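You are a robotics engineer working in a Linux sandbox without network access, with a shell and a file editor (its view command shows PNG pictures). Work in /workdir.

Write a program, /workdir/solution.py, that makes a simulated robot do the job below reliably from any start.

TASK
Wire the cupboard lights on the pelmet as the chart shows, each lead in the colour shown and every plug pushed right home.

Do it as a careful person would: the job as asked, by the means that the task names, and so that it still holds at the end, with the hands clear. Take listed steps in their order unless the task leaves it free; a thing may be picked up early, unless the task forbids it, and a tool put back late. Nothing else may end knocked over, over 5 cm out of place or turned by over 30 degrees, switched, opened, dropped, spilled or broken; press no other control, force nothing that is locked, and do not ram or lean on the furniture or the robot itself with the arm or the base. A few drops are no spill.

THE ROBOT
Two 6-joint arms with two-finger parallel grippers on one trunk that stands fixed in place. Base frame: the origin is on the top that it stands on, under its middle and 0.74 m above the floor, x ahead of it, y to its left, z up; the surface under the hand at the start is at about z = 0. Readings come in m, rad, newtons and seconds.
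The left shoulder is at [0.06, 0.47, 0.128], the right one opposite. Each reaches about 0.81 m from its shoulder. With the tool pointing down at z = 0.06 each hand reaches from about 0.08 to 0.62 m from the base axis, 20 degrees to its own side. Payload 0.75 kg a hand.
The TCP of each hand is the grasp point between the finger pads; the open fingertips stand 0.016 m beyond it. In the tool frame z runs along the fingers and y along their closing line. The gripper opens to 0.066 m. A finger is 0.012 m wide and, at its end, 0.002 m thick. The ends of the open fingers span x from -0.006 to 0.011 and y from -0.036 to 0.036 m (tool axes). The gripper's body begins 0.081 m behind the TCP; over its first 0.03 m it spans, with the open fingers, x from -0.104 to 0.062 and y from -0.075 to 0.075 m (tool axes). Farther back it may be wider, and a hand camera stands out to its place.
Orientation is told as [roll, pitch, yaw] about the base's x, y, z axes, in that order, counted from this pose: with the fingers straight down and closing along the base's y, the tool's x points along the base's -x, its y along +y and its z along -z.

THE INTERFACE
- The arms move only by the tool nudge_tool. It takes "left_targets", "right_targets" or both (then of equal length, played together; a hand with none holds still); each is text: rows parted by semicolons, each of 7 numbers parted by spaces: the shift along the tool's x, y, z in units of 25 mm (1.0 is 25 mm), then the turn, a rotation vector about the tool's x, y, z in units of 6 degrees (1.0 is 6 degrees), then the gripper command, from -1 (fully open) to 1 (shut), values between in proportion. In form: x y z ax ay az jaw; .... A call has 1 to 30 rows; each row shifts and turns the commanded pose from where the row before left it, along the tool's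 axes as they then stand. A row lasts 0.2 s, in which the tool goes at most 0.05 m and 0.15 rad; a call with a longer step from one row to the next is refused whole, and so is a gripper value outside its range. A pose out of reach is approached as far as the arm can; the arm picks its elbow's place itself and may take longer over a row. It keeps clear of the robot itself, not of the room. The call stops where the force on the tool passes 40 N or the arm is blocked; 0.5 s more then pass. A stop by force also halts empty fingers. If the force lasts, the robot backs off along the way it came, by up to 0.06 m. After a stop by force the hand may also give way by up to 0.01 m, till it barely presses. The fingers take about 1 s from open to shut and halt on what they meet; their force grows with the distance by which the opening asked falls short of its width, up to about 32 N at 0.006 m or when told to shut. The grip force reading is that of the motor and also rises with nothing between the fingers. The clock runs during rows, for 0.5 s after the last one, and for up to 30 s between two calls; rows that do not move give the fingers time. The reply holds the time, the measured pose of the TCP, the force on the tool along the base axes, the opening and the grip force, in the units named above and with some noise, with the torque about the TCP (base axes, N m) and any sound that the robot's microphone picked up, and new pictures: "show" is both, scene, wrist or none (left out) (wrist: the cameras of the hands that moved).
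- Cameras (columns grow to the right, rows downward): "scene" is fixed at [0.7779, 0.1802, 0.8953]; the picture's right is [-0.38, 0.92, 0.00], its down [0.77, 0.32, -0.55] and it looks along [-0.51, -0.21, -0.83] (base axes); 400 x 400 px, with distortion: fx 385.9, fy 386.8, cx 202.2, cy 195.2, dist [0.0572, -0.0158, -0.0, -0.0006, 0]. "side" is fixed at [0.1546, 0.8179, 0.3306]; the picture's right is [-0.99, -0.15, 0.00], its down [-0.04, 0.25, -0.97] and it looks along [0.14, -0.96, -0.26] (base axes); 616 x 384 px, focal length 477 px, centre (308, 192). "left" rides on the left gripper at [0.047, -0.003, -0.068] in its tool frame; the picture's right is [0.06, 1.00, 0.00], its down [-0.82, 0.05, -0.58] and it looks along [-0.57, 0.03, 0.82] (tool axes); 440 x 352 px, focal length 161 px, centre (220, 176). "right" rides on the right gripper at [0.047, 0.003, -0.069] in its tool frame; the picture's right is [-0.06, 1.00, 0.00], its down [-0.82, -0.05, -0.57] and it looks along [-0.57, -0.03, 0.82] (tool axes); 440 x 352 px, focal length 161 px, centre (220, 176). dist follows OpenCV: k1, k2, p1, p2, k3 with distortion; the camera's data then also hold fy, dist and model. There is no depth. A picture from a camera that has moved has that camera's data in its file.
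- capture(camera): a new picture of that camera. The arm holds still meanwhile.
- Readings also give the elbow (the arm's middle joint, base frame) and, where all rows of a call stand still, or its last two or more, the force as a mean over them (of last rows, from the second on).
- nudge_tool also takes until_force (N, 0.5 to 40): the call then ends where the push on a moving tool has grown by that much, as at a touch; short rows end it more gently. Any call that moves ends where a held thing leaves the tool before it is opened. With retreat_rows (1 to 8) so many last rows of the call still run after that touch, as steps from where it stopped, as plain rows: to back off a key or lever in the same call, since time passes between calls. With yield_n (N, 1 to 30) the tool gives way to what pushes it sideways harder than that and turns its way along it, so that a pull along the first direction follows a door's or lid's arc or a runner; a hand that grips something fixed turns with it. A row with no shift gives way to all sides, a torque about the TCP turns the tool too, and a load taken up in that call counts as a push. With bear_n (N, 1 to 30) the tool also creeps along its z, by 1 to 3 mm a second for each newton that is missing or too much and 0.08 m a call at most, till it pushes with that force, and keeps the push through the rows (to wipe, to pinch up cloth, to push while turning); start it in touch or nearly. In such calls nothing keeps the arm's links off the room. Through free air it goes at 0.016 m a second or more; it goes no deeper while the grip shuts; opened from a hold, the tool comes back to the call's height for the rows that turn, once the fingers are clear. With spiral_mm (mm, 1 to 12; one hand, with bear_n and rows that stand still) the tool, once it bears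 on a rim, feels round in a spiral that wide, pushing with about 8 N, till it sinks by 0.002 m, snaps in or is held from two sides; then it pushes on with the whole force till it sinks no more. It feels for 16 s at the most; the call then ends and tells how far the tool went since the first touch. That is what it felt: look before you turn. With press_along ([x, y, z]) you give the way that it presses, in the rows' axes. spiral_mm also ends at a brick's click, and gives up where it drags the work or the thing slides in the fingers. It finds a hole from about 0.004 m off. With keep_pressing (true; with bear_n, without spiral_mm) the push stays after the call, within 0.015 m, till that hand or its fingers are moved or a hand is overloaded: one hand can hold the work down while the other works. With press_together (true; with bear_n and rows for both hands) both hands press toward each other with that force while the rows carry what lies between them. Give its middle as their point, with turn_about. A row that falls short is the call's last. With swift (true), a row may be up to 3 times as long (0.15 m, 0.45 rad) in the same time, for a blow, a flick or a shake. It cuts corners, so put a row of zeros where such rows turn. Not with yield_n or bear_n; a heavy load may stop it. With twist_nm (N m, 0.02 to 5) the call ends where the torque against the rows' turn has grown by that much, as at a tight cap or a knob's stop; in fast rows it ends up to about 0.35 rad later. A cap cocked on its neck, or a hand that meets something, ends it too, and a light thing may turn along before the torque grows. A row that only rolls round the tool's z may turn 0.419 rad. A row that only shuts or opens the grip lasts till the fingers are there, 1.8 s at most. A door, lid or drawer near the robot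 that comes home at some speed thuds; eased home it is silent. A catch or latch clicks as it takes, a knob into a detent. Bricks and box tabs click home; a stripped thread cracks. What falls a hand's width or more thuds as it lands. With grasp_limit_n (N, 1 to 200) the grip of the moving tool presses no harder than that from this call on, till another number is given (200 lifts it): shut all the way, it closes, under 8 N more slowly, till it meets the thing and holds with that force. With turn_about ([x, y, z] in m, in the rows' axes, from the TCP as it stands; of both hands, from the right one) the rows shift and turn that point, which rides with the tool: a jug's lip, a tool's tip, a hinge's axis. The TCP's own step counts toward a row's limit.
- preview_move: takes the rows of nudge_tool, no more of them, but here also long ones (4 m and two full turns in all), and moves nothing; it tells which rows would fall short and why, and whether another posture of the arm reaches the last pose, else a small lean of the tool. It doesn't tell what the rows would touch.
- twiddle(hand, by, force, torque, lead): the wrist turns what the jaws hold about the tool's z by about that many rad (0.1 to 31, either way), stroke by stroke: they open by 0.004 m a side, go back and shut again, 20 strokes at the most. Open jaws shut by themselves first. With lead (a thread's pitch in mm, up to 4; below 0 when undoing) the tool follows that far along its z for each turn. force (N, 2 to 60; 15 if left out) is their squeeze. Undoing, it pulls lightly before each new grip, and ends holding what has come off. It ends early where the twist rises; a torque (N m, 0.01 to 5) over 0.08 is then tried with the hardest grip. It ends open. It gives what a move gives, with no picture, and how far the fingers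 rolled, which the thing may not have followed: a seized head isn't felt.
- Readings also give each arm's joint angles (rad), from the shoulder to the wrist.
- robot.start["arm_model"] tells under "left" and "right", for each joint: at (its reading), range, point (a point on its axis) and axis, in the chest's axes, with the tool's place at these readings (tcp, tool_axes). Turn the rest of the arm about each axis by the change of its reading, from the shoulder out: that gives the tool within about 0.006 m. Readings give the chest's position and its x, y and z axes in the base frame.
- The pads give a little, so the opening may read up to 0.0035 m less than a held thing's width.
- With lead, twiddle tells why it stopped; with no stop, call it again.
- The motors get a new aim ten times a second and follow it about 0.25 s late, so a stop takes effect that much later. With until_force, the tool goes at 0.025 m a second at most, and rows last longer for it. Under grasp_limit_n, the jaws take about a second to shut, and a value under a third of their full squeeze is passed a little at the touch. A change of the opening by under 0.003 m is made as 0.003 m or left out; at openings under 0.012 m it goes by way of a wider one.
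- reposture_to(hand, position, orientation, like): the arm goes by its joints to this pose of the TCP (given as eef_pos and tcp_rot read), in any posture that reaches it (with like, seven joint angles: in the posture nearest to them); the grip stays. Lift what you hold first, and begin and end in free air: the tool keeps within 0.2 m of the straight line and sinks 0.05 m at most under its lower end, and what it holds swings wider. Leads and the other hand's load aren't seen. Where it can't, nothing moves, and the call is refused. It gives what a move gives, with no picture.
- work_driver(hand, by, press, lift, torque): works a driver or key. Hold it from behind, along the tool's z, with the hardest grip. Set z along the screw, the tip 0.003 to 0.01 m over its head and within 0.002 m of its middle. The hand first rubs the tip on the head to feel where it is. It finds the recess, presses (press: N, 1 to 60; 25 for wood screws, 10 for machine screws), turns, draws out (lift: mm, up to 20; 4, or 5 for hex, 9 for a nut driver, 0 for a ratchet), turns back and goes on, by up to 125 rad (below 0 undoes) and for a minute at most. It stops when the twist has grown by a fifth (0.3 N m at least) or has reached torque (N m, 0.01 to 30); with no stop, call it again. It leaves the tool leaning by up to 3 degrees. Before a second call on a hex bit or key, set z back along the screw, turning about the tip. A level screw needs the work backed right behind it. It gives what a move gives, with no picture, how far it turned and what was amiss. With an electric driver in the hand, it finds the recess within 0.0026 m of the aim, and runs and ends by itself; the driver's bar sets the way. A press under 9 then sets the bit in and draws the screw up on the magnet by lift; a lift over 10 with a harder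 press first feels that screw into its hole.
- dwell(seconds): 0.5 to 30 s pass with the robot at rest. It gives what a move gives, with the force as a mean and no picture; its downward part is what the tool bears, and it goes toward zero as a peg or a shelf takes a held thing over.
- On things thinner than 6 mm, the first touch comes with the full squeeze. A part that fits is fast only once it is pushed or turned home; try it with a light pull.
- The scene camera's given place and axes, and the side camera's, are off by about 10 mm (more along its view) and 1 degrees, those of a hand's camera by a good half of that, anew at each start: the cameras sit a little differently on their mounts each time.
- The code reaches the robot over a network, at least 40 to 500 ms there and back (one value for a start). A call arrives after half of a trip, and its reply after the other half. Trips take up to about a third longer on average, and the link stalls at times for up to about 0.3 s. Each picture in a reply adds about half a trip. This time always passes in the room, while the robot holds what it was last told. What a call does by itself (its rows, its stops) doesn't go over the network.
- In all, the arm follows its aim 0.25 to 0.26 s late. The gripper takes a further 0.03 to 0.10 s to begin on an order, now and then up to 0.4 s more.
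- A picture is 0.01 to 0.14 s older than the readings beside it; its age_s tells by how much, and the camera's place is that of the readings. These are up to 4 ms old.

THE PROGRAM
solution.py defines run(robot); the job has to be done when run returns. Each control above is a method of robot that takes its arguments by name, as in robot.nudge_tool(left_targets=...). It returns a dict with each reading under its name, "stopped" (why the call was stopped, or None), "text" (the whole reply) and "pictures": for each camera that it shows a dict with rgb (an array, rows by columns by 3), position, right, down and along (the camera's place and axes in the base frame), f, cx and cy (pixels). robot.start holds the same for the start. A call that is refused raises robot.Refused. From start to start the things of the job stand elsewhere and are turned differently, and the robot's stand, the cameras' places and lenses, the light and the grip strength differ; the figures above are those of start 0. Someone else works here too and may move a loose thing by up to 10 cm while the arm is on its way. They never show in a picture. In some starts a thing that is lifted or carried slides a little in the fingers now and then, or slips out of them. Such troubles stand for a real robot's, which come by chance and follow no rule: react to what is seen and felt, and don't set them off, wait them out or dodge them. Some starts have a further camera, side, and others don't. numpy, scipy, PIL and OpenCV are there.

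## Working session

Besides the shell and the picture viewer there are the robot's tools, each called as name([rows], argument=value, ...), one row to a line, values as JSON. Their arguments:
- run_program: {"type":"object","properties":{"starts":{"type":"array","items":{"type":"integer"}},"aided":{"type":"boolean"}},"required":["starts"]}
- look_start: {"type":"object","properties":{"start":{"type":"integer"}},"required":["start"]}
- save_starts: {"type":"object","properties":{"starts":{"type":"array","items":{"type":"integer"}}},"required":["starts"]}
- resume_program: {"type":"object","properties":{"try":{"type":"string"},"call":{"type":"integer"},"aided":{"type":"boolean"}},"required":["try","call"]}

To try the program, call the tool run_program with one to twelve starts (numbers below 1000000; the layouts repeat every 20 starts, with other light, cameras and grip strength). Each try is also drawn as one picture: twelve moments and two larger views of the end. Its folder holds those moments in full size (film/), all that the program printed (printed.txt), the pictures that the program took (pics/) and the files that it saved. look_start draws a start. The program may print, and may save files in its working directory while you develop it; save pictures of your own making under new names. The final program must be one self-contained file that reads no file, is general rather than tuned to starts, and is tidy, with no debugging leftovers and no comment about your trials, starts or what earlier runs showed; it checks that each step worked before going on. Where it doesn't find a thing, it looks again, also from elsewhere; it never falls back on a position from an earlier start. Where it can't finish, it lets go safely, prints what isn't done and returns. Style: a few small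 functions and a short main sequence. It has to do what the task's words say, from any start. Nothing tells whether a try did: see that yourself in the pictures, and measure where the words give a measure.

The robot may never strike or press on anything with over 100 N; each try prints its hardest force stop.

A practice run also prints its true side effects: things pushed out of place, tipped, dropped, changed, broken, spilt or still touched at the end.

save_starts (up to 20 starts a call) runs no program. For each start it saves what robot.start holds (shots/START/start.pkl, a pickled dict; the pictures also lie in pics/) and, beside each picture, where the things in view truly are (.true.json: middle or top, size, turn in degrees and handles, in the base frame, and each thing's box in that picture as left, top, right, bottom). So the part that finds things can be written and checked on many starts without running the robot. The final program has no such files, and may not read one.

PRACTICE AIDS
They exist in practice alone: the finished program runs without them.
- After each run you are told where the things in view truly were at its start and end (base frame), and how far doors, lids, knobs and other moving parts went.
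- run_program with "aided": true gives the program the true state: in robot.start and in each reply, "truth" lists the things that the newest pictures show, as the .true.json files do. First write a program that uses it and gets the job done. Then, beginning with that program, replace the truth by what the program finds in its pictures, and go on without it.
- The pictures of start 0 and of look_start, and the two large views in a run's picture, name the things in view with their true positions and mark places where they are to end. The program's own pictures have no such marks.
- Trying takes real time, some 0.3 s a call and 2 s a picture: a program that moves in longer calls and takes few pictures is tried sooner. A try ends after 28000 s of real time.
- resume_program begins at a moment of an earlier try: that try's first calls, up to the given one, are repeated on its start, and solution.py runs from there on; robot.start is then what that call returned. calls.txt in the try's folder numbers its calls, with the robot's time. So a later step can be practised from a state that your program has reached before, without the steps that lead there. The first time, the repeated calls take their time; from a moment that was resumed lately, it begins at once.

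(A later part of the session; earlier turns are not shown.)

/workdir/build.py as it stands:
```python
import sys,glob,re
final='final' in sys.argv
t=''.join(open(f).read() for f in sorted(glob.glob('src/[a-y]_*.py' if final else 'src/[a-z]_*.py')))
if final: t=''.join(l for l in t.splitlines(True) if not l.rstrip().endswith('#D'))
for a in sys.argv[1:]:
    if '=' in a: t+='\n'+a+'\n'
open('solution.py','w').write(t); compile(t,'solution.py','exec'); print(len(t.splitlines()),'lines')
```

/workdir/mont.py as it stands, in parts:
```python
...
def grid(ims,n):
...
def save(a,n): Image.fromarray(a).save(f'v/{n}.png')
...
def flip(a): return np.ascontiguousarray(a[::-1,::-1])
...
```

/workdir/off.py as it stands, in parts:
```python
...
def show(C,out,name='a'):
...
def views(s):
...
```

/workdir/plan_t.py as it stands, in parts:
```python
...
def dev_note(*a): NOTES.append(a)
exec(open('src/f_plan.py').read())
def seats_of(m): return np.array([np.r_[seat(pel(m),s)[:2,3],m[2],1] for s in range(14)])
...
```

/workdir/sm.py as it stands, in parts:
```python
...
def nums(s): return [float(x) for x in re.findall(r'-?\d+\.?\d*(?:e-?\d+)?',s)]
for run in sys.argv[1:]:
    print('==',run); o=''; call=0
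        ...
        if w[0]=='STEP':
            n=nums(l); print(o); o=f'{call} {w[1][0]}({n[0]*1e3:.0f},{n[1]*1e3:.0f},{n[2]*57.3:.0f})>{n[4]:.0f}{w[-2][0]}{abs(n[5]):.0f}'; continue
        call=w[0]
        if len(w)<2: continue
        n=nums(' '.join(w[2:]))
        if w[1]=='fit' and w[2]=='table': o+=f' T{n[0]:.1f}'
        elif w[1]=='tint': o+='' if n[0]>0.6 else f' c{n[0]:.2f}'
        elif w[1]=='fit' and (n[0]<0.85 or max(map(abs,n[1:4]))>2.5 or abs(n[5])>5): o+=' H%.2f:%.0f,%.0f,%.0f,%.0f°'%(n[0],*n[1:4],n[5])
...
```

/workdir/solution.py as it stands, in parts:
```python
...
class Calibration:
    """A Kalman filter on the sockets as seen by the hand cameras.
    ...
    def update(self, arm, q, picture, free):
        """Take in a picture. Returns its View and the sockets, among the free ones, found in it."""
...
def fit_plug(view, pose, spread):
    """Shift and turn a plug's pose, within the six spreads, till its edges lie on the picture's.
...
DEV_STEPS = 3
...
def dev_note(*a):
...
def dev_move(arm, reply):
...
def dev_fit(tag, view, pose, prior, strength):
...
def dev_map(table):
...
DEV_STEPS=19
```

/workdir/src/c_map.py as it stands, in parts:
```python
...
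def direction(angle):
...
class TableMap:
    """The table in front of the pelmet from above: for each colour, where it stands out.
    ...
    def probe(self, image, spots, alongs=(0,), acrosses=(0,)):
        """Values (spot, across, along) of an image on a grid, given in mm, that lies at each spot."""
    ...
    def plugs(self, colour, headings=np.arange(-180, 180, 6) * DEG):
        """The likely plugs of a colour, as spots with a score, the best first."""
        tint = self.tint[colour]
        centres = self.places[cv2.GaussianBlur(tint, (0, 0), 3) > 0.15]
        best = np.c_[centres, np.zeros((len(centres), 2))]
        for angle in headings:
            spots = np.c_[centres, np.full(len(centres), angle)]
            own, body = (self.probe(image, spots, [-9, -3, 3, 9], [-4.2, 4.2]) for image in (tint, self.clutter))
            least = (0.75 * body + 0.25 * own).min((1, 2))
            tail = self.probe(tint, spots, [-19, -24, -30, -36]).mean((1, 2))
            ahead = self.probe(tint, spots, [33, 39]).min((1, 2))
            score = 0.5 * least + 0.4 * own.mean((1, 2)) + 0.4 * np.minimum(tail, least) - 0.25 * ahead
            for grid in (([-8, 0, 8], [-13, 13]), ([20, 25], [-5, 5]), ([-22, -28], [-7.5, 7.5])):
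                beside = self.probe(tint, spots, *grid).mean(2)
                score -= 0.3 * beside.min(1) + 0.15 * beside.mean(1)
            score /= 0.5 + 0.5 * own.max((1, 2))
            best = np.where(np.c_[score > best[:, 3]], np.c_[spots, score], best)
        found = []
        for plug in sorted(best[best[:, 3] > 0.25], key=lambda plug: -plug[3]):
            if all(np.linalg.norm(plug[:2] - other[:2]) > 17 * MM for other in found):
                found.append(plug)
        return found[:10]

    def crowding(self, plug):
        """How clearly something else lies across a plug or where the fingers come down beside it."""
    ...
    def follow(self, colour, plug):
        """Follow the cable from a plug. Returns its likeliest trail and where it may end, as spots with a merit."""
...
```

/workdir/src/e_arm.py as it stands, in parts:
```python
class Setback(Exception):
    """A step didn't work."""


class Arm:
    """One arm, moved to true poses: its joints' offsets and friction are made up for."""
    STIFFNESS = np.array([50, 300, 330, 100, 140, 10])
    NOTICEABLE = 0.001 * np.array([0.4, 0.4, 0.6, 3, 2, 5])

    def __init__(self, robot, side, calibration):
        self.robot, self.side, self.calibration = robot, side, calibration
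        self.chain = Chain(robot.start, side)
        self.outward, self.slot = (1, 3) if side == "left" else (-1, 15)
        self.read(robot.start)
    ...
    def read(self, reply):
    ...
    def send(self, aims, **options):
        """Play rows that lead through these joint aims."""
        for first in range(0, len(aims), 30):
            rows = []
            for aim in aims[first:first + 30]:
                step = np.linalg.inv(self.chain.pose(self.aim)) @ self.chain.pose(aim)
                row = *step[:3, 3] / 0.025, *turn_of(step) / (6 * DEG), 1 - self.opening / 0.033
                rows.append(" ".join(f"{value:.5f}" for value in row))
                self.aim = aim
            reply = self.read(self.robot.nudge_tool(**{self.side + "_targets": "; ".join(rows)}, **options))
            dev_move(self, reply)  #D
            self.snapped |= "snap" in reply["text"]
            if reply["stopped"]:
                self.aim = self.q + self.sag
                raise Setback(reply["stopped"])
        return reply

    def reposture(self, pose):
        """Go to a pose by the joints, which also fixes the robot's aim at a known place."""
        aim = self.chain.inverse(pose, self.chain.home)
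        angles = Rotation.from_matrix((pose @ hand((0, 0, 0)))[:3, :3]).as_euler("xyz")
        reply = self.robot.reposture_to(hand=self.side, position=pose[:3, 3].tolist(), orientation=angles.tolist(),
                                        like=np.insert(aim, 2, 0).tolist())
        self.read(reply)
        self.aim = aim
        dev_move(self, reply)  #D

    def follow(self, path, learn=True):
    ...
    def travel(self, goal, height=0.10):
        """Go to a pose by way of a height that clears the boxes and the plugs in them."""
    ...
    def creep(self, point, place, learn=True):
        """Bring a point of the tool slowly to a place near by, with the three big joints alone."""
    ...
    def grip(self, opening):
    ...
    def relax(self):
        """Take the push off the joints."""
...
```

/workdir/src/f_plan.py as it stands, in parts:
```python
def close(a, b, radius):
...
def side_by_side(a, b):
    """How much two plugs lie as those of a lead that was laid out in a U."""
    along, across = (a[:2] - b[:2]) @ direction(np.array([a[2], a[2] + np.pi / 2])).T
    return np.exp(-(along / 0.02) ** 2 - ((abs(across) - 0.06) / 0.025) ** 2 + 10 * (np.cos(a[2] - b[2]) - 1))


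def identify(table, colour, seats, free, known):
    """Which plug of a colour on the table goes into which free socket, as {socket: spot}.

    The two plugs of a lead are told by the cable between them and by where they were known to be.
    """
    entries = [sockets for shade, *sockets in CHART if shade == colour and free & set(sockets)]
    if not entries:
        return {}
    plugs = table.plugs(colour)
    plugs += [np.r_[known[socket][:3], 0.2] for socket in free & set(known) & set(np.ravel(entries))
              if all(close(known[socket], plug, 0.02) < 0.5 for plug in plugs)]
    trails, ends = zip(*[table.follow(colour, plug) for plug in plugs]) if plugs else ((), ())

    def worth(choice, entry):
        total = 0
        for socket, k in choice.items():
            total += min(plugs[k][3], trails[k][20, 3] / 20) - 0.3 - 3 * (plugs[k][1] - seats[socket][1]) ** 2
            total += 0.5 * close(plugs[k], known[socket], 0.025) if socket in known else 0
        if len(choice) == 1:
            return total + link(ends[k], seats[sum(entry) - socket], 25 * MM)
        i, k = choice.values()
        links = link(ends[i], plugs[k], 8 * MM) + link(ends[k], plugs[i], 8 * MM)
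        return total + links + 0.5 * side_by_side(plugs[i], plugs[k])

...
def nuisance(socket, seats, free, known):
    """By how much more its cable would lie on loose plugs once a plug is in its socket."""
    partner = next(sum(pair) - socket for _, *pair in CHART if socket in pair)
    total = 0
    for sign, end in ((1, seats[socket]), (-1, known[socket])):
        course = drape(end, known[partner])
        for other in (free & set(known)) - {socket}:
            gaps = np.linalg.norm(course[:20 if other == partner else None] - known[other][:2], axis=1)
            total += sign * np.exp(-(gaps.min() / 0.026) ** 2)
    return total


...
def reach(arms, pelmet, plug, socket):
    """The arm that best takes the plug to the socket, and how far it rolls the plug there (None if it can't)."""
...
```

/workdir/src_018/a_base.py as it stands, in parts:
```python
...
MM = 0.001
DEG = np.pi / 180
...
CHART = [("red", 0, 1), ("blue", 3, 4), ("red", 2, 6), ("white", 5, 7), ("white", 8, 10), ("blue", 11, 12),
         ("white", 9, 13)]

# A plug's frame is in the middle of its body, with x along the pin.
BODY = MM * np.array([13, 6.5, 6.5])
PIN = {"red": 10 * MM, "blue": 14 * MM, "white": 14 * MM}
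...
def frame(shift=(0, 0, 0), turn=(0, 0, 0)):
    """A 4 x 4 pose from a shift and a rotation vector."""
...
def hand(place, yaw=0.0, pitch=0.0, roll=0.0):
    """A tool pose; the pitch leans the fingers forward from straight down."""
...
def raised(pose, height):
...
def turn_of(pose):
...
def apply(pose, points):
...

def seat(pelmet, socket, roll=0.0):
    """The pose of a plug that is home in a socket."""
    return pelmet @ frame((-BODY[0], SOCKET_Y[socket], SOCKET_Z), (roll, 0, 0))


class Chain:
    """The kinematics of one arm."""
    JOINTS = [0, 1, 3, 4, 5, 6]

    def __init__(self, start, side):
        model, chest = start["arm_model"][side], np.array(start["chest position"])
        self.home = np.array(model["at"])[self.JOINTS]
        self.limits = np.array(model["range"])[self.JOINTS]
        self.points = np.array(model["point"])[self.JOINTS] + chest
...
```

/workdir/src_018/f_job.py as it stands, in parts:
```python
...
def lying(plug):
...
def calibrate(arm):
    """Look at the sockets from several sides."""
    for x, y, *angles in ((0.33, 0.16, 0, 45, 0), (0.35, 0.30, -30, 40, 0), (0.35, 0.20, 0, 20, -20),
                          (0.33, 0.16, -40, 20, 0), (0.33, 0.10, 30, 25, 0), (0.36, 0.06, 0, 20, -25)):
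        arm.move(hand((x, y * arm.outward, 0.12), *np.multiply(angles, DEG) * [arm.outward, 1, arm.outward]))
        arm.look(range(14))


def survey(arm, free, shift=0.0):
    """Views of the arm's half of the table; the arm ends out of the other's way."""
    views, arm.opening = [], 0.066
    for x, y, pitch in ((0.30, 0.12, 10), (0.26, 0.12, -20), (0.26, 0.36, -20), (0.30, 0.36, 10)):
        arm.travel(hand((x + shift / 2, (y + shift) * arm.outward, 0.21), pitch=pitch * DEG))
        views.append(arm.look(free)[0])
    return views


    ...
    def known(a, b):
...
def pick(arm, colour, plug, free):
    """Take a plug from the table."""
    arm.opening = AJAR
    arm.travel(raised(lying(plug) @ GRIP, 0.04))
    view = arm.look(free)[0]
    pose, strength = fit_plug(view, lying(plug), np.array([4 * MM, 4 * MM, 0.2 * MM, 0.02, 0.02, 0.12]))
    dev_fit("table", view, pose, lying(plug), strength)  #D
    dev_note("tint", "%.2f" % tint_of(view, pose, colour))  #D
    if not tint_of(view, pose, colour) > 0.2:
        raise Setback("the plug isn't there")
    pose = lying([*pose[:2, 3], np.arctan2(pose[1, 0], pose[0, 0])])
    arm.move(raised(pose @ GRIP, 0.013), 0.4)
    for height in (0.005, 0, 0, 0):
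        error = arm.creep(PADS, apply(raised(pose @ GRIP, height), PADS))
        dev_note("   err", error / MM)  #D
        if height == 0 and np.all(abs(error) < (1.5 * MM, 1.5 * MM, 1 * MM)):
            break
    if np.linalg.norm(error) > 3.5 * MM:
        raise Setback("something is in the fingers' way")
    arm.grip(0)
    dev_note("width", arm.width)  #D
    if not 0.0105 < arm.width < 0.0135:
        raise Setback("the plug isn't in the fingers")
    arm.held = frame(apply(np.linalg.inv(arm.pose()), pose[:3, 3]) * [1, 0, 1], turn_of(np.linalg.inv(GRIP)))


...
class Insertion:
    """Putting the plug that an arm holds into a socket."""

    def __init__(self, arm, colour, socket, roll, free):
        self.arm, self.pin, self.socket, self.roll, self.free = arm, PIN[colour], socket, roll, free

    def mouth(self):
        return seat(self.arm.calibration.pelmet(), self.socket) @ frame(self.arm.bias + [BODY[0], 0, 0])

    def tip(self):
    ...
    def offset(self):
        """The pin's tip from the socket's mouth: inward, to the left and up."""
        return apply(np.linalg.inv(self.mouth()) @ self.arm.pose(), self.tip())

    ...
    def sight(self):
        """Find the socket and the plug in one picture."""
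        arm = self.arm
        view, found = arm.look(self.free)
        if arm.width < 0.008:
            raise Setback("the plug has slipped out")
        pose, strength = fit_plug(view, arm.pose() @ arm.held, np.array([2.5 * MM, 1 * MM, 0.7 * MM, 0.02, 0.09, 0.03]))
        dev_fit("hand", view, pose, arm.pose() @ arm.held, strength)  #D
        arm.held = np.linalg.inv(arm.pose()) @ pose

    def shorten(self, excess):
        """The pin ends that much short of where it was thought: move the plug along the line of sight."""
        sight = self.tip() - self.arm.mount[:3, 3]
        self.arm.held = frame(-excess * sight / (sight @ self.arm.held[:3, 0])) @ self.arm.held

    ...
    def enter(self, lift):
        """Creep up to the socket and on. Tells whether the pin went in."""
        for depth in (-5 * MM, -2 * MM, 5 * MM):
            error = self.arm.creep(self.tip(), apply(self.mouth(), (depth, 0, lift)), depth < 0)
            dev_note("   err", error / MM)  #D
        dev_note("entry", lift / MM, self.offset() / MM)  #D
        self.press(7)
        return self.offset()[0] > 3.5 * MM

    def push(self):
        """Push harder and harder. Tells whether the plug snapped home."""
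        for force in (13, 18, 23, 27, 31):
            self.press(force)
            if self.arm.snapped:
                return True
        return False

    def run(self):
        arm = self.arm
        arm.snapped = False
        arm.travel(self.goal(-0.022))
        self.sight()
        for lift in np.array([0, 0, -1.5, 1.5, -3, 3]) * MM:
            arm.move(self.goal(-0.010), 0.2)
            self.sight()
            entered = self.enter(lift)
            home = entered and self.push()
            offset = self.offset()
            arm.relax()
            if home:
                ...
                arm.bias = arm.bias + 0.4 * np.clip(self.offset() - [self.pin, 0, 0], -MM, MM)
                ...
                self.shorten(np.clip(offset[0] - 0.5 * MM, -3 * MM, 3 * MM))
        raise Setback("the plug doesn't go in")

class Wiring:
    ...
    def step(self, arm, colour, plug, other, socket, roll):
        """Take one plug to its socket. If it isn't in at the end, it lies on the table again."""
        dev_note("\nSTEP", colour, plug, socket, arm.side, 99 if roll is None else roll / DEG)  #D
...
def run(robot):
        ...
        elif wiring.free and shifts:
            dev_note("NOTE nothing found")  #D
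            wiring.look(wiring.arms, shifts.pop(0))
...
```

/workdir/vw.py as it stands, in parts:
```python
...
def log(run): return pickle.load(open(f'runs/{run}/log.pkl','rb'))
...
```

View /workdir/v/a.png

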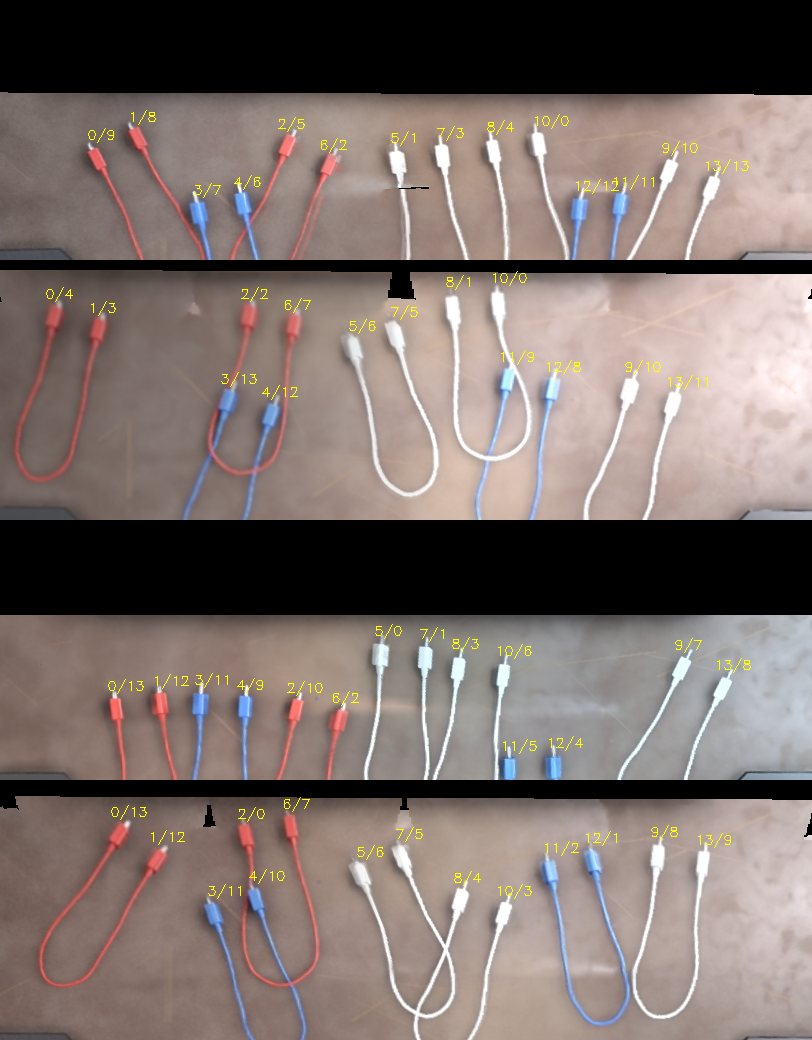

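```bash
cd /workdir && python - <<'E'
p='src/f_plan.py'; t=open(p).read()
t=t.replace("direction(np.array([a[2], a[2] + np.pi / 2])).T","direction((a[2] + b[2]) / 2 + np.array([0, np.pi / 2])).T")
t=t.replace("    plugs = table.plugs(colour)\n","    plugs = [plug for plug in table.plugs(colour) if plug[3] > 0.3]\n")
t=t.replace("    partner = next(sum(pair) - socket for _, *pair in CHART if socket in pair)\n    total = 0\n","    partner, total = PARTNER[socket], 0\n").replace("seats[sum(entry) - socket]","seats[PARTNER[socket]]").replace("def worth(choice, entry)","def worth(choice)").replace("worth(choice, entry)","worth(choice)")
open(p,'w').write(t)
p='src/c_map.py'; t=open(p).read(); t=t.replace("best[:, 3] > 0.25]","best[:, 3] > 0.2]"); open(p,'w').write(t)
p='src/a_base.py'; t=open(p).read()
t=t.replace('''("white", 9, 13)]
''','''("white", 9, 13)]
COLOUR = {socket: colour for colour, *pair in CHART for socket in pair}
PARTNER = {socket: sum(pair) - socket for _, *pair in CHART for socket in pair}
''')
t=t.replace('''def seat(pelmet''','''def lying(spot):
    """The pose of a plug on the table at (x, y, heading)."""
    return frame((spot[0], spot[1], BODY[2]), (0, 0, spot[2]))


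def seat(pelmet''')
t=t.replace('''class Chain:''','''# The hand on a plug, in the plug's frame, and the jaws' opening before and after.
GRIP = hand((-2.5 * MM, 0, 15.5 * MM), pitch=20 * DEG)
AJAR = 27 * MM


class Chain:''')
open(p,'w').write(t)
E
rm src/f_job.py; cat > src/g_job.py <<'E'


def calibrate(arm):
    """Look at the sockets from several sides."""
    for x, y, *angles in ((0.33, 0.16, 0, 45, 0), (0.35, 0.30, -30, 40, 0), (0.35, 0.20, 0, 20, -20),
                          (0.33, 0.16, -40, 20, 0), (0.33, 0.10, 30, 25, 0), (0.36, 0.06, 0, 20, -25)):
        arm.move(hand((x, y * arm.outward, 0.12), *np.multiply(angles, DEG) * [arm.outward, 1, arm.outward]))
        arm.look(range(14))


def survey(arm, free, shift):
    """Views of the arm's half of the table; the arm ends out of the other's way."""
    views, arm.opening = [], 0.066
    for x, y, pitch in ((0.30, 0.12, 10), (0.26, 0.12, -20), (0.26, 0.36, -20), (0.30, 0.36, 10)):
        with attempt():
            pose = hand((x + shift / 2, (y + shift) * arm.outward, 0.21), pitch=pitch * DEG)
            arm.reposture(pose) if len(views) == 3 else arm.travel(pose)
            views.append(arm.look(free)[0])
    return views


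def hover(arm, colour, plug, free):
    """Look at a plug from close by. Returns its exact spot and whether the fingers have room there."""
    arm.opening = AJAR
    arm.travel(raised(lying(plug) @ GRIP, 0.04))
    view = arm.look(free)[0]
    table = TableMap([view], arm.calibration.pelmet(), set(range(14)) - free)
    found = [spot for spot in table.plugs(colour, plug[2] + np.arange(-24, 25, 4) * DEG) if close(spot, plug, 0.02) > 0.5]
    if not found:
        raise Setback("the plug isn't there")
    guess = lying(found[0]) @ frame((-2 * MM, 0, 0))
    pose, strength = fit_plug(view, guess, np.array([3 * MM, 2 * MM, 0.2 * MM, 0.02, 0.02, 0.1]))
    dev_fit("table", view, pose, lying(plug), strength)  #D
    dev_note("hover", found[0][3], table.crowding(found[0]))  #D
    return np.r_[pose[:2, 3], np.arctan2(pose[1, 0], pose[0, 0])], table.crowding(found[0]) < 0.36


def take(arm, goal, thinnest, thickest):
    """Bring the open fingers down round a thing and shut them. Where they land on it, they try again."""
    pads = (0, 0, 0.012)
    for _ in range(3):
        arm.move(raised(goal, 0.014), 0.4)
        for height in (0.004, 0, 0, 0):
            error = arm.creep(pads, apply(raised(goal, height), pads))
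            dev_note("   err", error / MM)  #D
            if error[2] > 3.5 * MM or height == 0 and np.all(abs(error) < (1.5 * MM, 1.5 * MM, MM)):
                break
        if np.linalg.norm(error) < 3.5 * MM:
            arm.grip(0)
            dev_note("width", arm.width)  #D
            if thinnest < arm.width < thickest:
                return
            raise Setback("the fingers hold the wrong thing")
        dev_note("NOTE landed", error / MM)  #D
    raise Setback("something is in the fingers' way")


def pick(arm, plug):
    take(arm, lying(plug) @ GRIP, 10.5 * MM, 13.5 * MM)
    arm.held = frame(apply(np.linalg.inv(arm.pose()), lying(plug)[:3, 3]) * [1, 0, 1], turn_of(np.linalg.inv(GRIP)))


def tow(arm, table, colour, plug):
    """Take a plug's cable where that lies free, and draw the plug back to a spot with room. Returns that spot."""
    trail = table.follow(colour, plug)[0][3:17]
    beside = table.probe(table.clutter, trail, np.arange(-12, 13, 3), [-20, -16, -12, -8, 8, 12, 16, 20])
    spot = trail[np.argmin(beside.clip(0.2).mean((1, 2)) + 0.002 * np.arange(len(trail)))]
    goal, room = hand((*spot[:2], 16.7 * MM), spot[2], 10 * DEG), table.room(spot[:2])
    dev_note("NOTE tow", (spot[:2] / MM).round(), (room[:2] / MM).round())  #D
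    arm.travel(raised(goal, 0.04))
    take(arm, goal, 1 * MM, 7 * MM)
    arm.move(raised(arm.pose(), 8 * MM), 0.3)
    arm.move(lying(room) @ np.linalg.inv(lying(plug)) @ raised(goal, 8 * MM), 0.3)
    return room


def put_down(arm, spot):
    arm.relax()
    arm.move(frame((-0.025, 0, 0)) @ arm.pose(), 0.3)
    arm.travel(raised(lying(spot), 2 * MM) @ np.linalg.inv(arm.held))


def let_go(arm):
    arm.held = None
    with attempt():
        arm.relax()
    with attempt():
        arm.grip(AJAR)
        arm.move(arm.pose() @ frame((0, 0, -0.04)), 0.6)


class Insertion:
    """Putting the plug that an arm holds into a socket."""

    def __init__(self, arm, socket, roll, free):
        self.arm, self.pin, self.socket, self.roll, self.free = arm, PIN[COLOUR[socket]], socket, roll, free

    def mouth(self):
        return seat(self.arm.calibration.pelmet(), self.socket) @ frame(self.arm.bias + [BODY[0], 0, 0])

    def tip(self):
        return apply(self.arm.held, (BODY[0] + self.pin, 0, 0))

    def offset(self):
        """The pin's tip from the socket's mouth: inward, to the left and up."""
        return apply(np.linalg.inv(self.mouth()) @ self.arm.pose(), self.tip())

    def goal(self, depth, left=0.0, up=0.0):
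        plug = frame((depth - self.pin - BODY[0], left, up), (self.roll, 0, 0))
        return self.mouth() @ plug @ np.linalg.inv(self.arm.held)

    def sight(self):
        """Find the socket and the plug in one picture."""
        arm = self.arm
        view, found = arm.look(self.free)
        if arm.width < 8 * MM:
            raise Setback("the plug has slipped out")
        pose, strength = fit_plug(view, arm.pose() @ arm.held, np.array([2.5 * MM, 1 * MM, 0.7 * MM, 0.02, 0.09, 0.03]))
        dev_fit("hand", view, pose, arm.pose() @ arm.held, strength)  #D
        arm.held = np.linalg.inv(arm.pose()) @ pose

    def shorten(self, excess):
        """The pin ends that much short of where it was thought: move the plug along the line of sight."""
        sight = self.tip() - self.arm.mount[:3, 3]
        self.arm.held = frame(-excess * sight / (sight @ self.arm.held[:3, 0])) @ self.arm.held

    def press(self, force):
        """Push, and tell how deep the pin is then."""
        with attempt():
            self.arm.press(self.goal(*self.offset() + [MM, 0, 0]), self.tip(), self.mouth()[:3, 0], force)
        dev_note("press", force, self.offset() / MM, self.arm.snapped)  #D
        return self.offset()[0]

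    def enter(self, lift):
        """Creep up to the socket and on. Tells whether the pin went in."""
        for depth in (-5 * MM, -2 * MM, 5 * MM):
            error = self.arm.creep(self.tip(), apply(self.mouth(), (depth, 0, lift)), depth < 0)
            dev_note("   err", error / MM)  #D
        dev_note("entry", lift / MM, self.offset() / MM)  #D
        return self.press(7) > 1.8 * MM and self.press(13) > 4.2 * MM

    def push(self):
        """Push harder and harder. Tells whether the plug snapped home."""
        for force in (18, 23, 27, 31, 35):
            if not self.arm.snapped:
                self.press(force)
        return self.arm.snapped

    def run(self):
        arm = self.arm
        arm.snapped = False
        arm.travel(self.goal(-0.022))
        self.sight()
        for lift in np.array([0, 0, -1.5, 1.5, -3, 3]) * MM:
            arm.move(self.goal(-0.010), 0.2)
            self.sight()
            entered = self.enter(lift)
            if entered and self.push():
                with attempt():
                    arm.relax()
                    dev_note("relaxed", (self.offset() + arm.bias) / MM - [self.pin / MM, 0, 0])  #D
                    arm.bias = arm.bias + 0.4 * np.clip(self.offset() - [self.pin, 0, 0], -MM, MM)
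                return
            offset = self.offset()
            arm.relax()
            arm.move(self.goal(-0.016, *offset[1:]), 0.2)
            if not entered:
                self.shorten(np.clip(offset[0] - 0.5 * MM, -2 * MM, 2 * MM))
        raise Setback("the plug doesn't go in")


class Wiring:
    """What is known of the job: the free sockets, the latest views and where each socket's plug is."""

    def __init__(self, robot):
        self.calibration = Calibration()
        self.arms = [Arm(robot, side, self.calibration) for side in ("left", "right")]
        self.free, self.tries = set(range(14)), np.zeros(14)
        self.views, self.known, self.table = {}, {}, None

    def look(self, arms, shift=0.0):
        for view in itertools.chain(*self.views.values()):
            view.worth = 0.01
        for arm in arms:
            self.views[arm] = survey(arm, self.free, shift)

    def seats(self):
        pelmet = self.calibration.pelmet()
        return [np.r_[seat(pelmet, socket)[:2, 3], self.calibration.mean[2]] for socket in range(14)]

    def choose(self):
        """The next move as (arm, socket, roll): a plug that lies free and whose cable won't cover others."""
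        pelmet, seats, found = self.calibration.pelmet(), self.seats(), {}
        self.table = TableMap(list(itertools.chain(*self.views.values())), pelmet, set(range(14)) - self.free)
        dev_map(self.table)  #D
        for colour in PIN:
            found.update(identify(self.table, colour, seats, self.free, self.known))
        self.known.update(found)

        def cost(socket):
            plug = found[socket]
            return (nuisance(socket, seats, self.free, self.known) + 0.5 * max(self.table.crowding(plug) - 0.3, 0)
                    - plug[0] - 0.15 * (PARTNER[socket] not in self.free) + 0.3 * max(self.tries[socket] - 1, 0))

        for socket in sorted(found, key=cost):
            arm, roll = reach(self.arms, pelmet, found[socket], socket)
            if arm:
                return arm, socket, roll

    def fetch(self, arm, socket):
        """Take a socket's plug into the hand; where the fingers have no room, draw it out instead."""
        plug, roomy = hover(arm, COLOUR[socket], self.known.pop(socket), self.free)
        self.known[socket] = plug
        if roomy or self.tries[socket] % 3 == 2:
            with attempt():
                return pick(arm, plug)
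            let_go(arm)
        self.known[socket] = tow(arm, self.table, COLOUR[socket], plug)

    def step(self, arm, socket, roll):
        """Take one plug to its socket. If it isn't in at the end, it lies on the table again."""
        dev_note("\nSTEP", COLOUR[socket], np.r_[self.known[socket][:4]], socket, arm.side, 99 if roll is None else roll / DEG)  #D
        with attempt():
            self.fetch(arm, socket)
            if arm.held is not None and roll is not None:
                Insertion(arm, socket, roll, self.free).run()
                self.free.remove(socket)
                self.known[socket] = self.seats()[socket]
        if socket in self.free and arm.held is not None and arm.width > 8 * MM:
            self.known[socket] = self.table.room([self.seats()[socket][0] - 0.09, 0 if roll is None else self.known[socket][1]])
            with attempt():
                put_down(arm, self.known[socket])
        self.tries[socket] += 1
        let_go(arm)
        self.look([arm])


def run(robot):
    wiring = Wiring(robot)
    for arm in wiring.arms:
        arm.reposture(hand((0.25, 0.38 * arm.outward, 0.22)))
    for arm in wiring.arms:
        calibrate(arm)
        wiring.look([arm])
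    for view in itertools.chain(*wiring.views.values()):
        view.worth = 1
    shifts = [0.04, -0.04, 0.07]
    for _ in range(DEV_STEPS):
        move = wiring.choose() if wiring.free else None
        if move:
            wiring.step(*move)
        elif wiring.free and shifts:
            dev_note("NOTE nothing found")  #D
            wiring.look(wiring.arms, shifts.pop(0))
        else:
            break
    print("free", wiring.free)
E
python - <<'E'
p='/workdir/src/e_arm.py'; t=open(p).read()
t=t.replace('''    """A step didn't work."""
''','''    """A step didn't work."""


@contextlib.contextmanager
def attempt():
    """Go on after the block if a step in it doesn't work."""
    try:
        yield
    except Setback as setback:
        dev_note("SETBACK", setback)  #D
        pass
''')
t=t.replace('''            reply = self.read(self.robot.nudge_tool(**{self.side + "_targets": "; ".join(rows)}, **options))
            dev_move(self, reply)  #D
            self.snapped |= "snap" in reply["text"]
            if reply["stopped"]:
                self.aim = self.q + self.sag
                raise Setback(reply["stopped"])
        return reply
''','''            reply = self.call(self.robot.nudge_tool, aim, **{self.side + "_targets": "; ".join(rows)}, **options)
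        return reply

    def call(self, control, aim, **arguments):
        """Use a control of the robot that leaves the joints with this aim, unless it is stopped."""
        try:
            reply = self.read(control(**arguments))
        except self.robot.Refused as refusal:
            raise Setback(str(refusal))
        self.aim = self.q + self.sag if reply["stopped"] else aim
        dev_move(self, reply)  #D
        self.snapped |= "snap" in reply["text"]
        if reply["stopped"]:
            raise Setback(reply["stopped"])
        return reply
''')
t=t.replace('''            rows = []
            for aim in aims[first:first + 30]:
                step = np.linalg.inv(self.chain.pose(self.aim)) @ self.chain.pose(aim)
''','''            rows = []
            for before, aim in zip([self.aim, *aims[first:]], aims[first:first + 30]):
                step = np.linalg.inv(self.chain.pose(before)) @ self.chain.pose(aim)
''').replace('''                self.aim = aim
            reply''','''            reply''')
t=t.replace('''        reply = self.robot.reposture_to(hand=self.side, position=pose[:3, 3].tolist(), orientation=angles.tolist(),
                                        like=np.insert(aim, 2, 0).tolist())
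        self.read(reply)
        self.aim = aim
        dev_move(self, reply)  #D
''','''        self.call(self.robot.reposture_to, aim, hand=self.side, position=pose[:3, 3].tolist(),
                  orientation=angles.tolist(), like=np.insert(aim, 2, 0).tolist())
''')
open(p,'w').write(t)
p='/workdir/src/a_base.py'; t=open(p).read(); open(p,'w').write('import contextlib\n'+t)
p='/workdir/sm.py'; t=open(p).read()
t=t.replace("elif w[1]=='tint': o+='' if n[0]>0.6 else f' c{n[0]:.2f}'","elif w[1]=='hover': o+=('' if n[0]>0.5 else f' s{n[0]:.2f}')+('' if n[1]<0.3 else f' c{n[1]:.2f}')")
t=t.replace("o+=f' T{n[0]:.1f}'","o+='' if n[0]>1.0 else f' T{n[0]:.1f}'")
t=t.replace("for run in sys.argv[1:]:","brief='-b' in sys.argv\ndef show(o):\n    if not brief or re.search(r'[\\[<]| [HTwcs]-?\\d|E.*E|P3\\d|R[3-9]',o) or (o and '!' not in o): print(o)\nfor run in [a for a in sys.argv[1:] if a[0]!='-']:").replace("n=nums(l); print(o);","n=nums(l); show(o);").replace("    print(o)\n","    show(o)\n")
open(p,'w').write(t)
E
grep -n "def send" -A14 src/e_arm.py; python build.py DEV_STEPS=24; python -m pyflakes solution.py 2>&1 | head
```

```text
63:    def send(self, aims, **options):
64-        """Play rows that lead through these joint aims."""
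65-        for first in range(0, len(aims), 30):
66-            rows = []
67-            for before, aim in zip([self.aim, *aims[first:]], aims[first:first + 30]):
68-                step = np.linalg.inv(self.chain.pose(before)) @ self.chain.pose(aim)
69-                row = *step[:3, 3] / 0.025, *turn_of(step) / (6 * DEG), 1 - self.opening / 0.033
70-                rows.append(" ".join(f"{value:.5f}" for value in row))
71-            reply = self.call(self.robot.nudge_tool, aim, **{self.side + "_targets": "; ".join(rows)}, **options)
72-        return reply
73-
74-    def call(self, control, aim, **arguments):
75-        """Use a control of the robot that leaves the joints with this aim, unless it is stopped."""
76-        try:
77-            reply = self.read(control(**arguments))
986 lines
python3.13: No module named pyflakes
```

```bash
cd /workdir && python build.py DEV_STEPS=5 && cat >> solution.py <<'E'
_hover = hover
def hover(*a):
    return _hover(*a)[0], False
E
```

```text
986 lines
```

run_program(starts=[18,3,5])

```text
start 18: the program ran to its end; ended at 370 s after 165 calls; force stops 0; side effects: none; picture: runs/019_start18/film.png
truly, at the start (base frame, m): red lead middle [0.295, 0.402, 0.003]; red plug middle [0.407, 0.362, 0.007], turned -123.0 degrees; red plug middle [0.377, 0.315, 0.007], turned -123.0 degrees; blue lead middle [0.21, 0.178, 0.003]; blue plug middle [0.313, 0.242, 0.007], turned -71.0 degrees; blue plug middle [0.331, 0.189, 0.007], turned -71.0 degrees; red lead middle [0.3, 0.161, 0.003]; red plug middle [0.407, 0.201, 0.007], turned -79.0 degrees; red plug middle [0.418, 0.146, 0.007], turned -79.0 degrees; white lead middle [0.264, -0.01, 0.003]; white plug middle [0.363, 0.058, 0.007],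 turned -68.0 degrees; white plug middle [0.384, 0.006, 0.007], turned -68.0 degrees; white lead middle [0.21, -0.06, 0.003]; white plug middle [0.331, -0.068, 0.007], turned -106.0 degrees; white plug middle [0.315, -0.122, 0.007], turned -107.0 degrees; blue lead middle [0.258, -0.232, 0.003]
truly, at the end (base frame, m): red lead middle [0.295, 0.402, 0.003]; red plug middle [0.407, 0.362, 0.007], turned -123.0 degrees; red plug middle [0.377, 0.315, 0.007], turned -123.0 degrees; blue lead middle [0.209, 0.178, 0.003]; blue plug middle [0.312, 0.247, 0.007], turned -69.0 degrees; blue plug middle [0.33, 0.185, 0.007], turned -76.0 degrees; red lead middle [0.28, 0.163, 0.003]; red plug middle [0.364, 0.224, 0.007], turned -81.0 degrees; red plug middle [0.418, 0.146, 0.007], turned -79.0 degrees; white lead middle [0.264, -0.011, 0.003]; white plug middle [0.363, 0.058, 0.007], turned -68.0 degrees; white plug middle [0.384, 0.006, 0.007], turned -68.0 degrees; white lead middle [0.193, -0.063, 0.003]; white plug middle [0.331, -0.068, 0.007], turned -107.0 degrees; white plug middle [0.271, -0.146, 0.007], turned -106.0 degrees; blue lead middle [0.201, -0.264, 0.003]
free {0, 1, 2, 3, 4, 5, 6, 7, 8, 9, 10, 11, 12, 13}
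calls 165 robot s 370 real s 458

start 3: the program ran to its end; ended at 367 s after 164 calls; force stops 0; side effects: none; picture: runs/019_start3/film.png
truly, at the start (base frame, m): red lead middle [0.21, 0.327, 0.003]; red plug middle [0.319, 0.376, 0.007], turned -79.0 degrees; red plug middle [0.329, 0.321, 0.007], turned -79.0 degrees; blue lead middle [0.299, 0.236, 0.003]; blue plug middle [0.408, 0.29, 0.007], turned -77.0 degrees; blue plug middle [0.421, 0.236, 0.007], turned -77.0 degrees; red lead middle [0.308, 0.093, 0.003]; red plug middle [0.424, 0.12, 0.007], turned -90.0 degrees; red plug middle [0.424, 0.064, 0.007], turned -90.0 degrees; white lead middle [0.237, -0.002, 0.003]; white plug middle [0.349, 0.044, 0.007], turned -81.0 degrees; white plug middle [0.358, -0.011, 0.007], turned -81.0 degrees; white lead middle [0.256, -0.128, 0.003]; white plug middle [0.374, -0.101, 0.007], turned -91.0 degrees; white plug middle [0.374, -0.157, 0.007], turned -91.0 degrees; blue lead middle [0.255, -0.274, 0.003]
truly, at the end (base frame, m): red lead middle [0.21, 0.327, 0.003]; red plug middle [0.319, 0.376, 0.007], turned -79.0 degrees; red plug middle [0.329, 0.321, 0.007], turned -79.0 degrees; blue lead middle [0.299, 0.236, 0.003]; blue plug middle [0.408, 0.29, 0.007], turned -77.0 degrees; blue plug middle [0.421, 0.236, 0.007], turned -77.0 degrees; red lead middle [0.308, 0.093, 0.003]; red plug middle [0.424, 0.12, 0.007], turned -90.0 degrees; red plug middle [0.424, 0.064, 0.007], turned -90.0 degrees; white lead middle [0.237, -0.002, 0.003]; white plug middle [0.349, 0.044, 0.007], turned -81.0 degrees; white plug middle [0.358, -0.011, 0.007], turned -81.0 degrees; white lead middle [0.183, -0.151, 0.003]; white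 plug middle [0.297, -0.093, 0.007], turned -77.0 degrees; white plug middle [0.301, -0.167, 0.007], turned -82.0 degrees; blue lead middle [0.235, -0.268, 0.003]
free {0, 1, 2, 3, 4, 5, 6, 7, 8, 9, 10, 11, 12, 13}
calls 164 robot s 367 real s 414

start 5: the program ran to its end; ended at 378 s after 165 calls; force stops 0; side effects: lights white lead is still touched; picture: runs/019_start5/film.png
truly, at the start (base frame, m): red lead middle [0.13, 0.319, 0.003]; red plug middle [0.241, 0.361, 0.007], turned -83.0 degrees; red plug middle [0.248, 0.306, 0.007], turned -83.0 degrees; blue lead middle [0.131, 0.233, 0.003]; blue plug middle [0.25, 0.255, 0.007], turned -93.0 degrees; blue plug middle [0.247, 0.199, 0.007], turned -93.0 degrees; red lead middle [0.122, 0.136, 0.003]; red plug middle [0.241, 0.136, 0.007], turned -103.0 degrees; red plug middle [0.228, 0.082, 0.007], turned -103.0 degrees; white lead middle [0.19, 0.009, 0.003]; white plug middle [0.31, 0.029, 0.007], turned -94.0 degrees; white plug middle [0.306, -0.027, 0.007], turned -94.0 degrees; white lead middle [0.172, -0.079, 0.003]; white plug middle [0.292, -0.068, 0.007], turned -98.0 degrees; white plug middle [0.284, -0.124, 0.007], turned -98.0 degrees; blue lead middle [0.052, -0.162, 0.003]
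truly, at the end (base frame, m): red lead middle [0.13, 0.319, 0.003]; red plug middle [0.241, 0.361, 0.007], turned -83.0 degrees; red plug middle [0.248, 0.306, 0.007], turned -83.0 degrees; blue lead middle [0.131, 0.233, 0.003]; blue plug middle [0.25, 0.255, 0.007], turned -93.0 degrees; blue plug middle [0.247, 0.199, 0.007], turned -93.0 degrees; red lead middle [0.122, 0.136, 0.003]; red plug middle [0.241, 0.136, 0.007], turned -103.0 degrees; red plug middle [0.228, 0.082, 0.007], turned -103.0 degrees; white lead middle [0.122, 0.016, 0.003]; white plug middle [0.239, 0.043, 0.007], turned -93.0 degrees; white plug middle [0.239, -0.028, 0.007], turned -92.0 degrees; white lead middle [0.139, -0.091, 0.003]; white plug middle [0.223, -0.053, 0.007], turned -99.0 degrees; white plug middle [0.284, -0.124, 0.007], turned -98.0 degrees; blue lead middle [0.052, -0.162, 0.003]
free {0, 1, 2, 3, 4, 5, 6, 7, 8, 9, 10, 11, 12, 13}
calls 165 robot s 378 real s 594
```

```bash
cd /workdir && python sm.py 019_start{18,3,5}; grep -E "width|err" runs/019_start5/notes.txt | tail -12; python - <<'E'
from vw import *
L=log('019_start5'); V=[e for e in L if e['kind']=='view']
save(grid([flip(e['rgb']) for e in V[-5:]]+[flip(V[-6]['rgb'])],3),'a'); print([(e['call'],e['side']) for e in V[-6:]])
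E
```

```text
== 019_start18

42 r(409,201,12)>2l0 <45 tow [371. 195.] [362. 224.]> w1.6
68 b(371,-232,18)>12r0 <71 tow [ 340. -243.] [ 340. -272.]> w1.6
92 b(362,-180,12)>11r0 <95 tow [ 328. -188.] [ 328. -216.]> w1.6
117 b(330,-217,-6)>11r0 <120 tow [ 294. -215.] [ 284. -241.]> w1.6
141 w(311,-122,-18)>10r0 <144 tow [ 277. -112.] [ 264. -140.]> w1.6
== 019_start3

42 w(370,-101,0)>8r0 <45 tow [ 331. -101.] [ 321. -125.]> w1.7
67 w(328,-122,0)>8r0 <70 tow [ 290. -123.] [282. -98.]> w1.7
91 b(369,-263,18)>12r0 <94 tow [ 334. -274.] [ 332. -308.]> w1.6
116 w(369,-157,0)>10r0 <119 tow [ 330. -157.] [ 325. -132.]> w1.7
140 w(329,-128,12)>10r0 <143 tow [ 292. -136.] [ 291. -167.]> w1.6
== 019_start5

42 w(311,29,-6)>5l0 <45 tow [274. 32.] [265. 6.]> w1.8
68 w(310,-30,-6)>7r0 <71 tow [243. -21.] [238. -25.]> w1.3
92 w(268,8,-12)>5l0 <95 tow [236. 14.] [235. 44.]> w1.3
116 w(295,-71,-12)>8r0 <119 tow [258. -63.] [249. -90.]> w1.5
141 w(249,-93,-12)>8r0 <144 tow [216. -85.] [215. -55.]> w1.8
77    err [ 0.054 -0.544  0.463]
78 width 0.0013
100    err [1.176 0.324 1.377]
101    err [-1.068 -0.691  0.952]
102 width 0.0013
124    err [0.313 1.076 1.056]
125    err [0.279 2.255 1.173]
126    err [ 1.257 -0.092  0.663]
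127 width 0.0015
149    err [0.873 3.411 0.131]
150    err [ 0.108 -0.105  0.92 ]
151 width 0.0018
[(141, 'right'), (144, 'right'), (159, 'right'), (161, 'right'), (163, 'right'), (165, 'right')]
```

View /workdir/v/a.png

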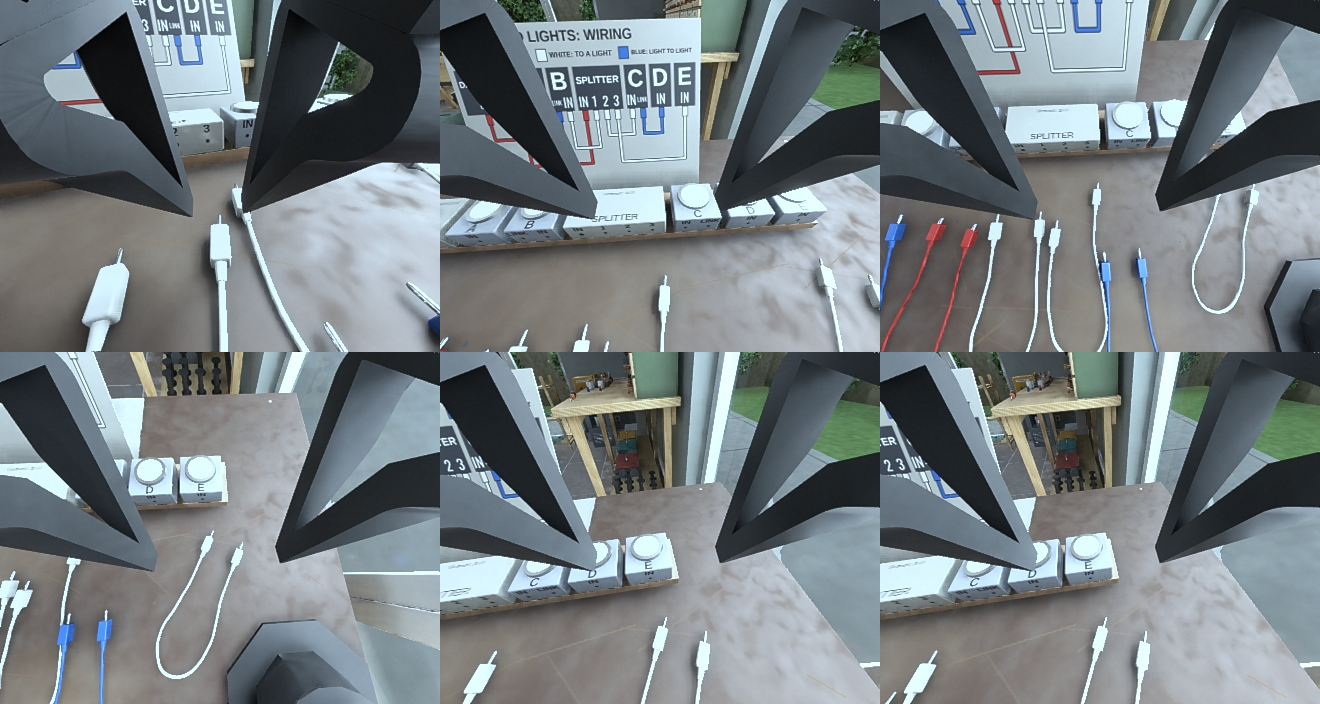

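```bash
cd /workdir && sed -i 's/take(arm, goal, 1 \* MM, 7 \* MM)/take(arm, goal, 0.7 * MM, 7 * MM)/' src/g_job.py && python build.py DEV_STEPS=24
```

```text
986 lines
```

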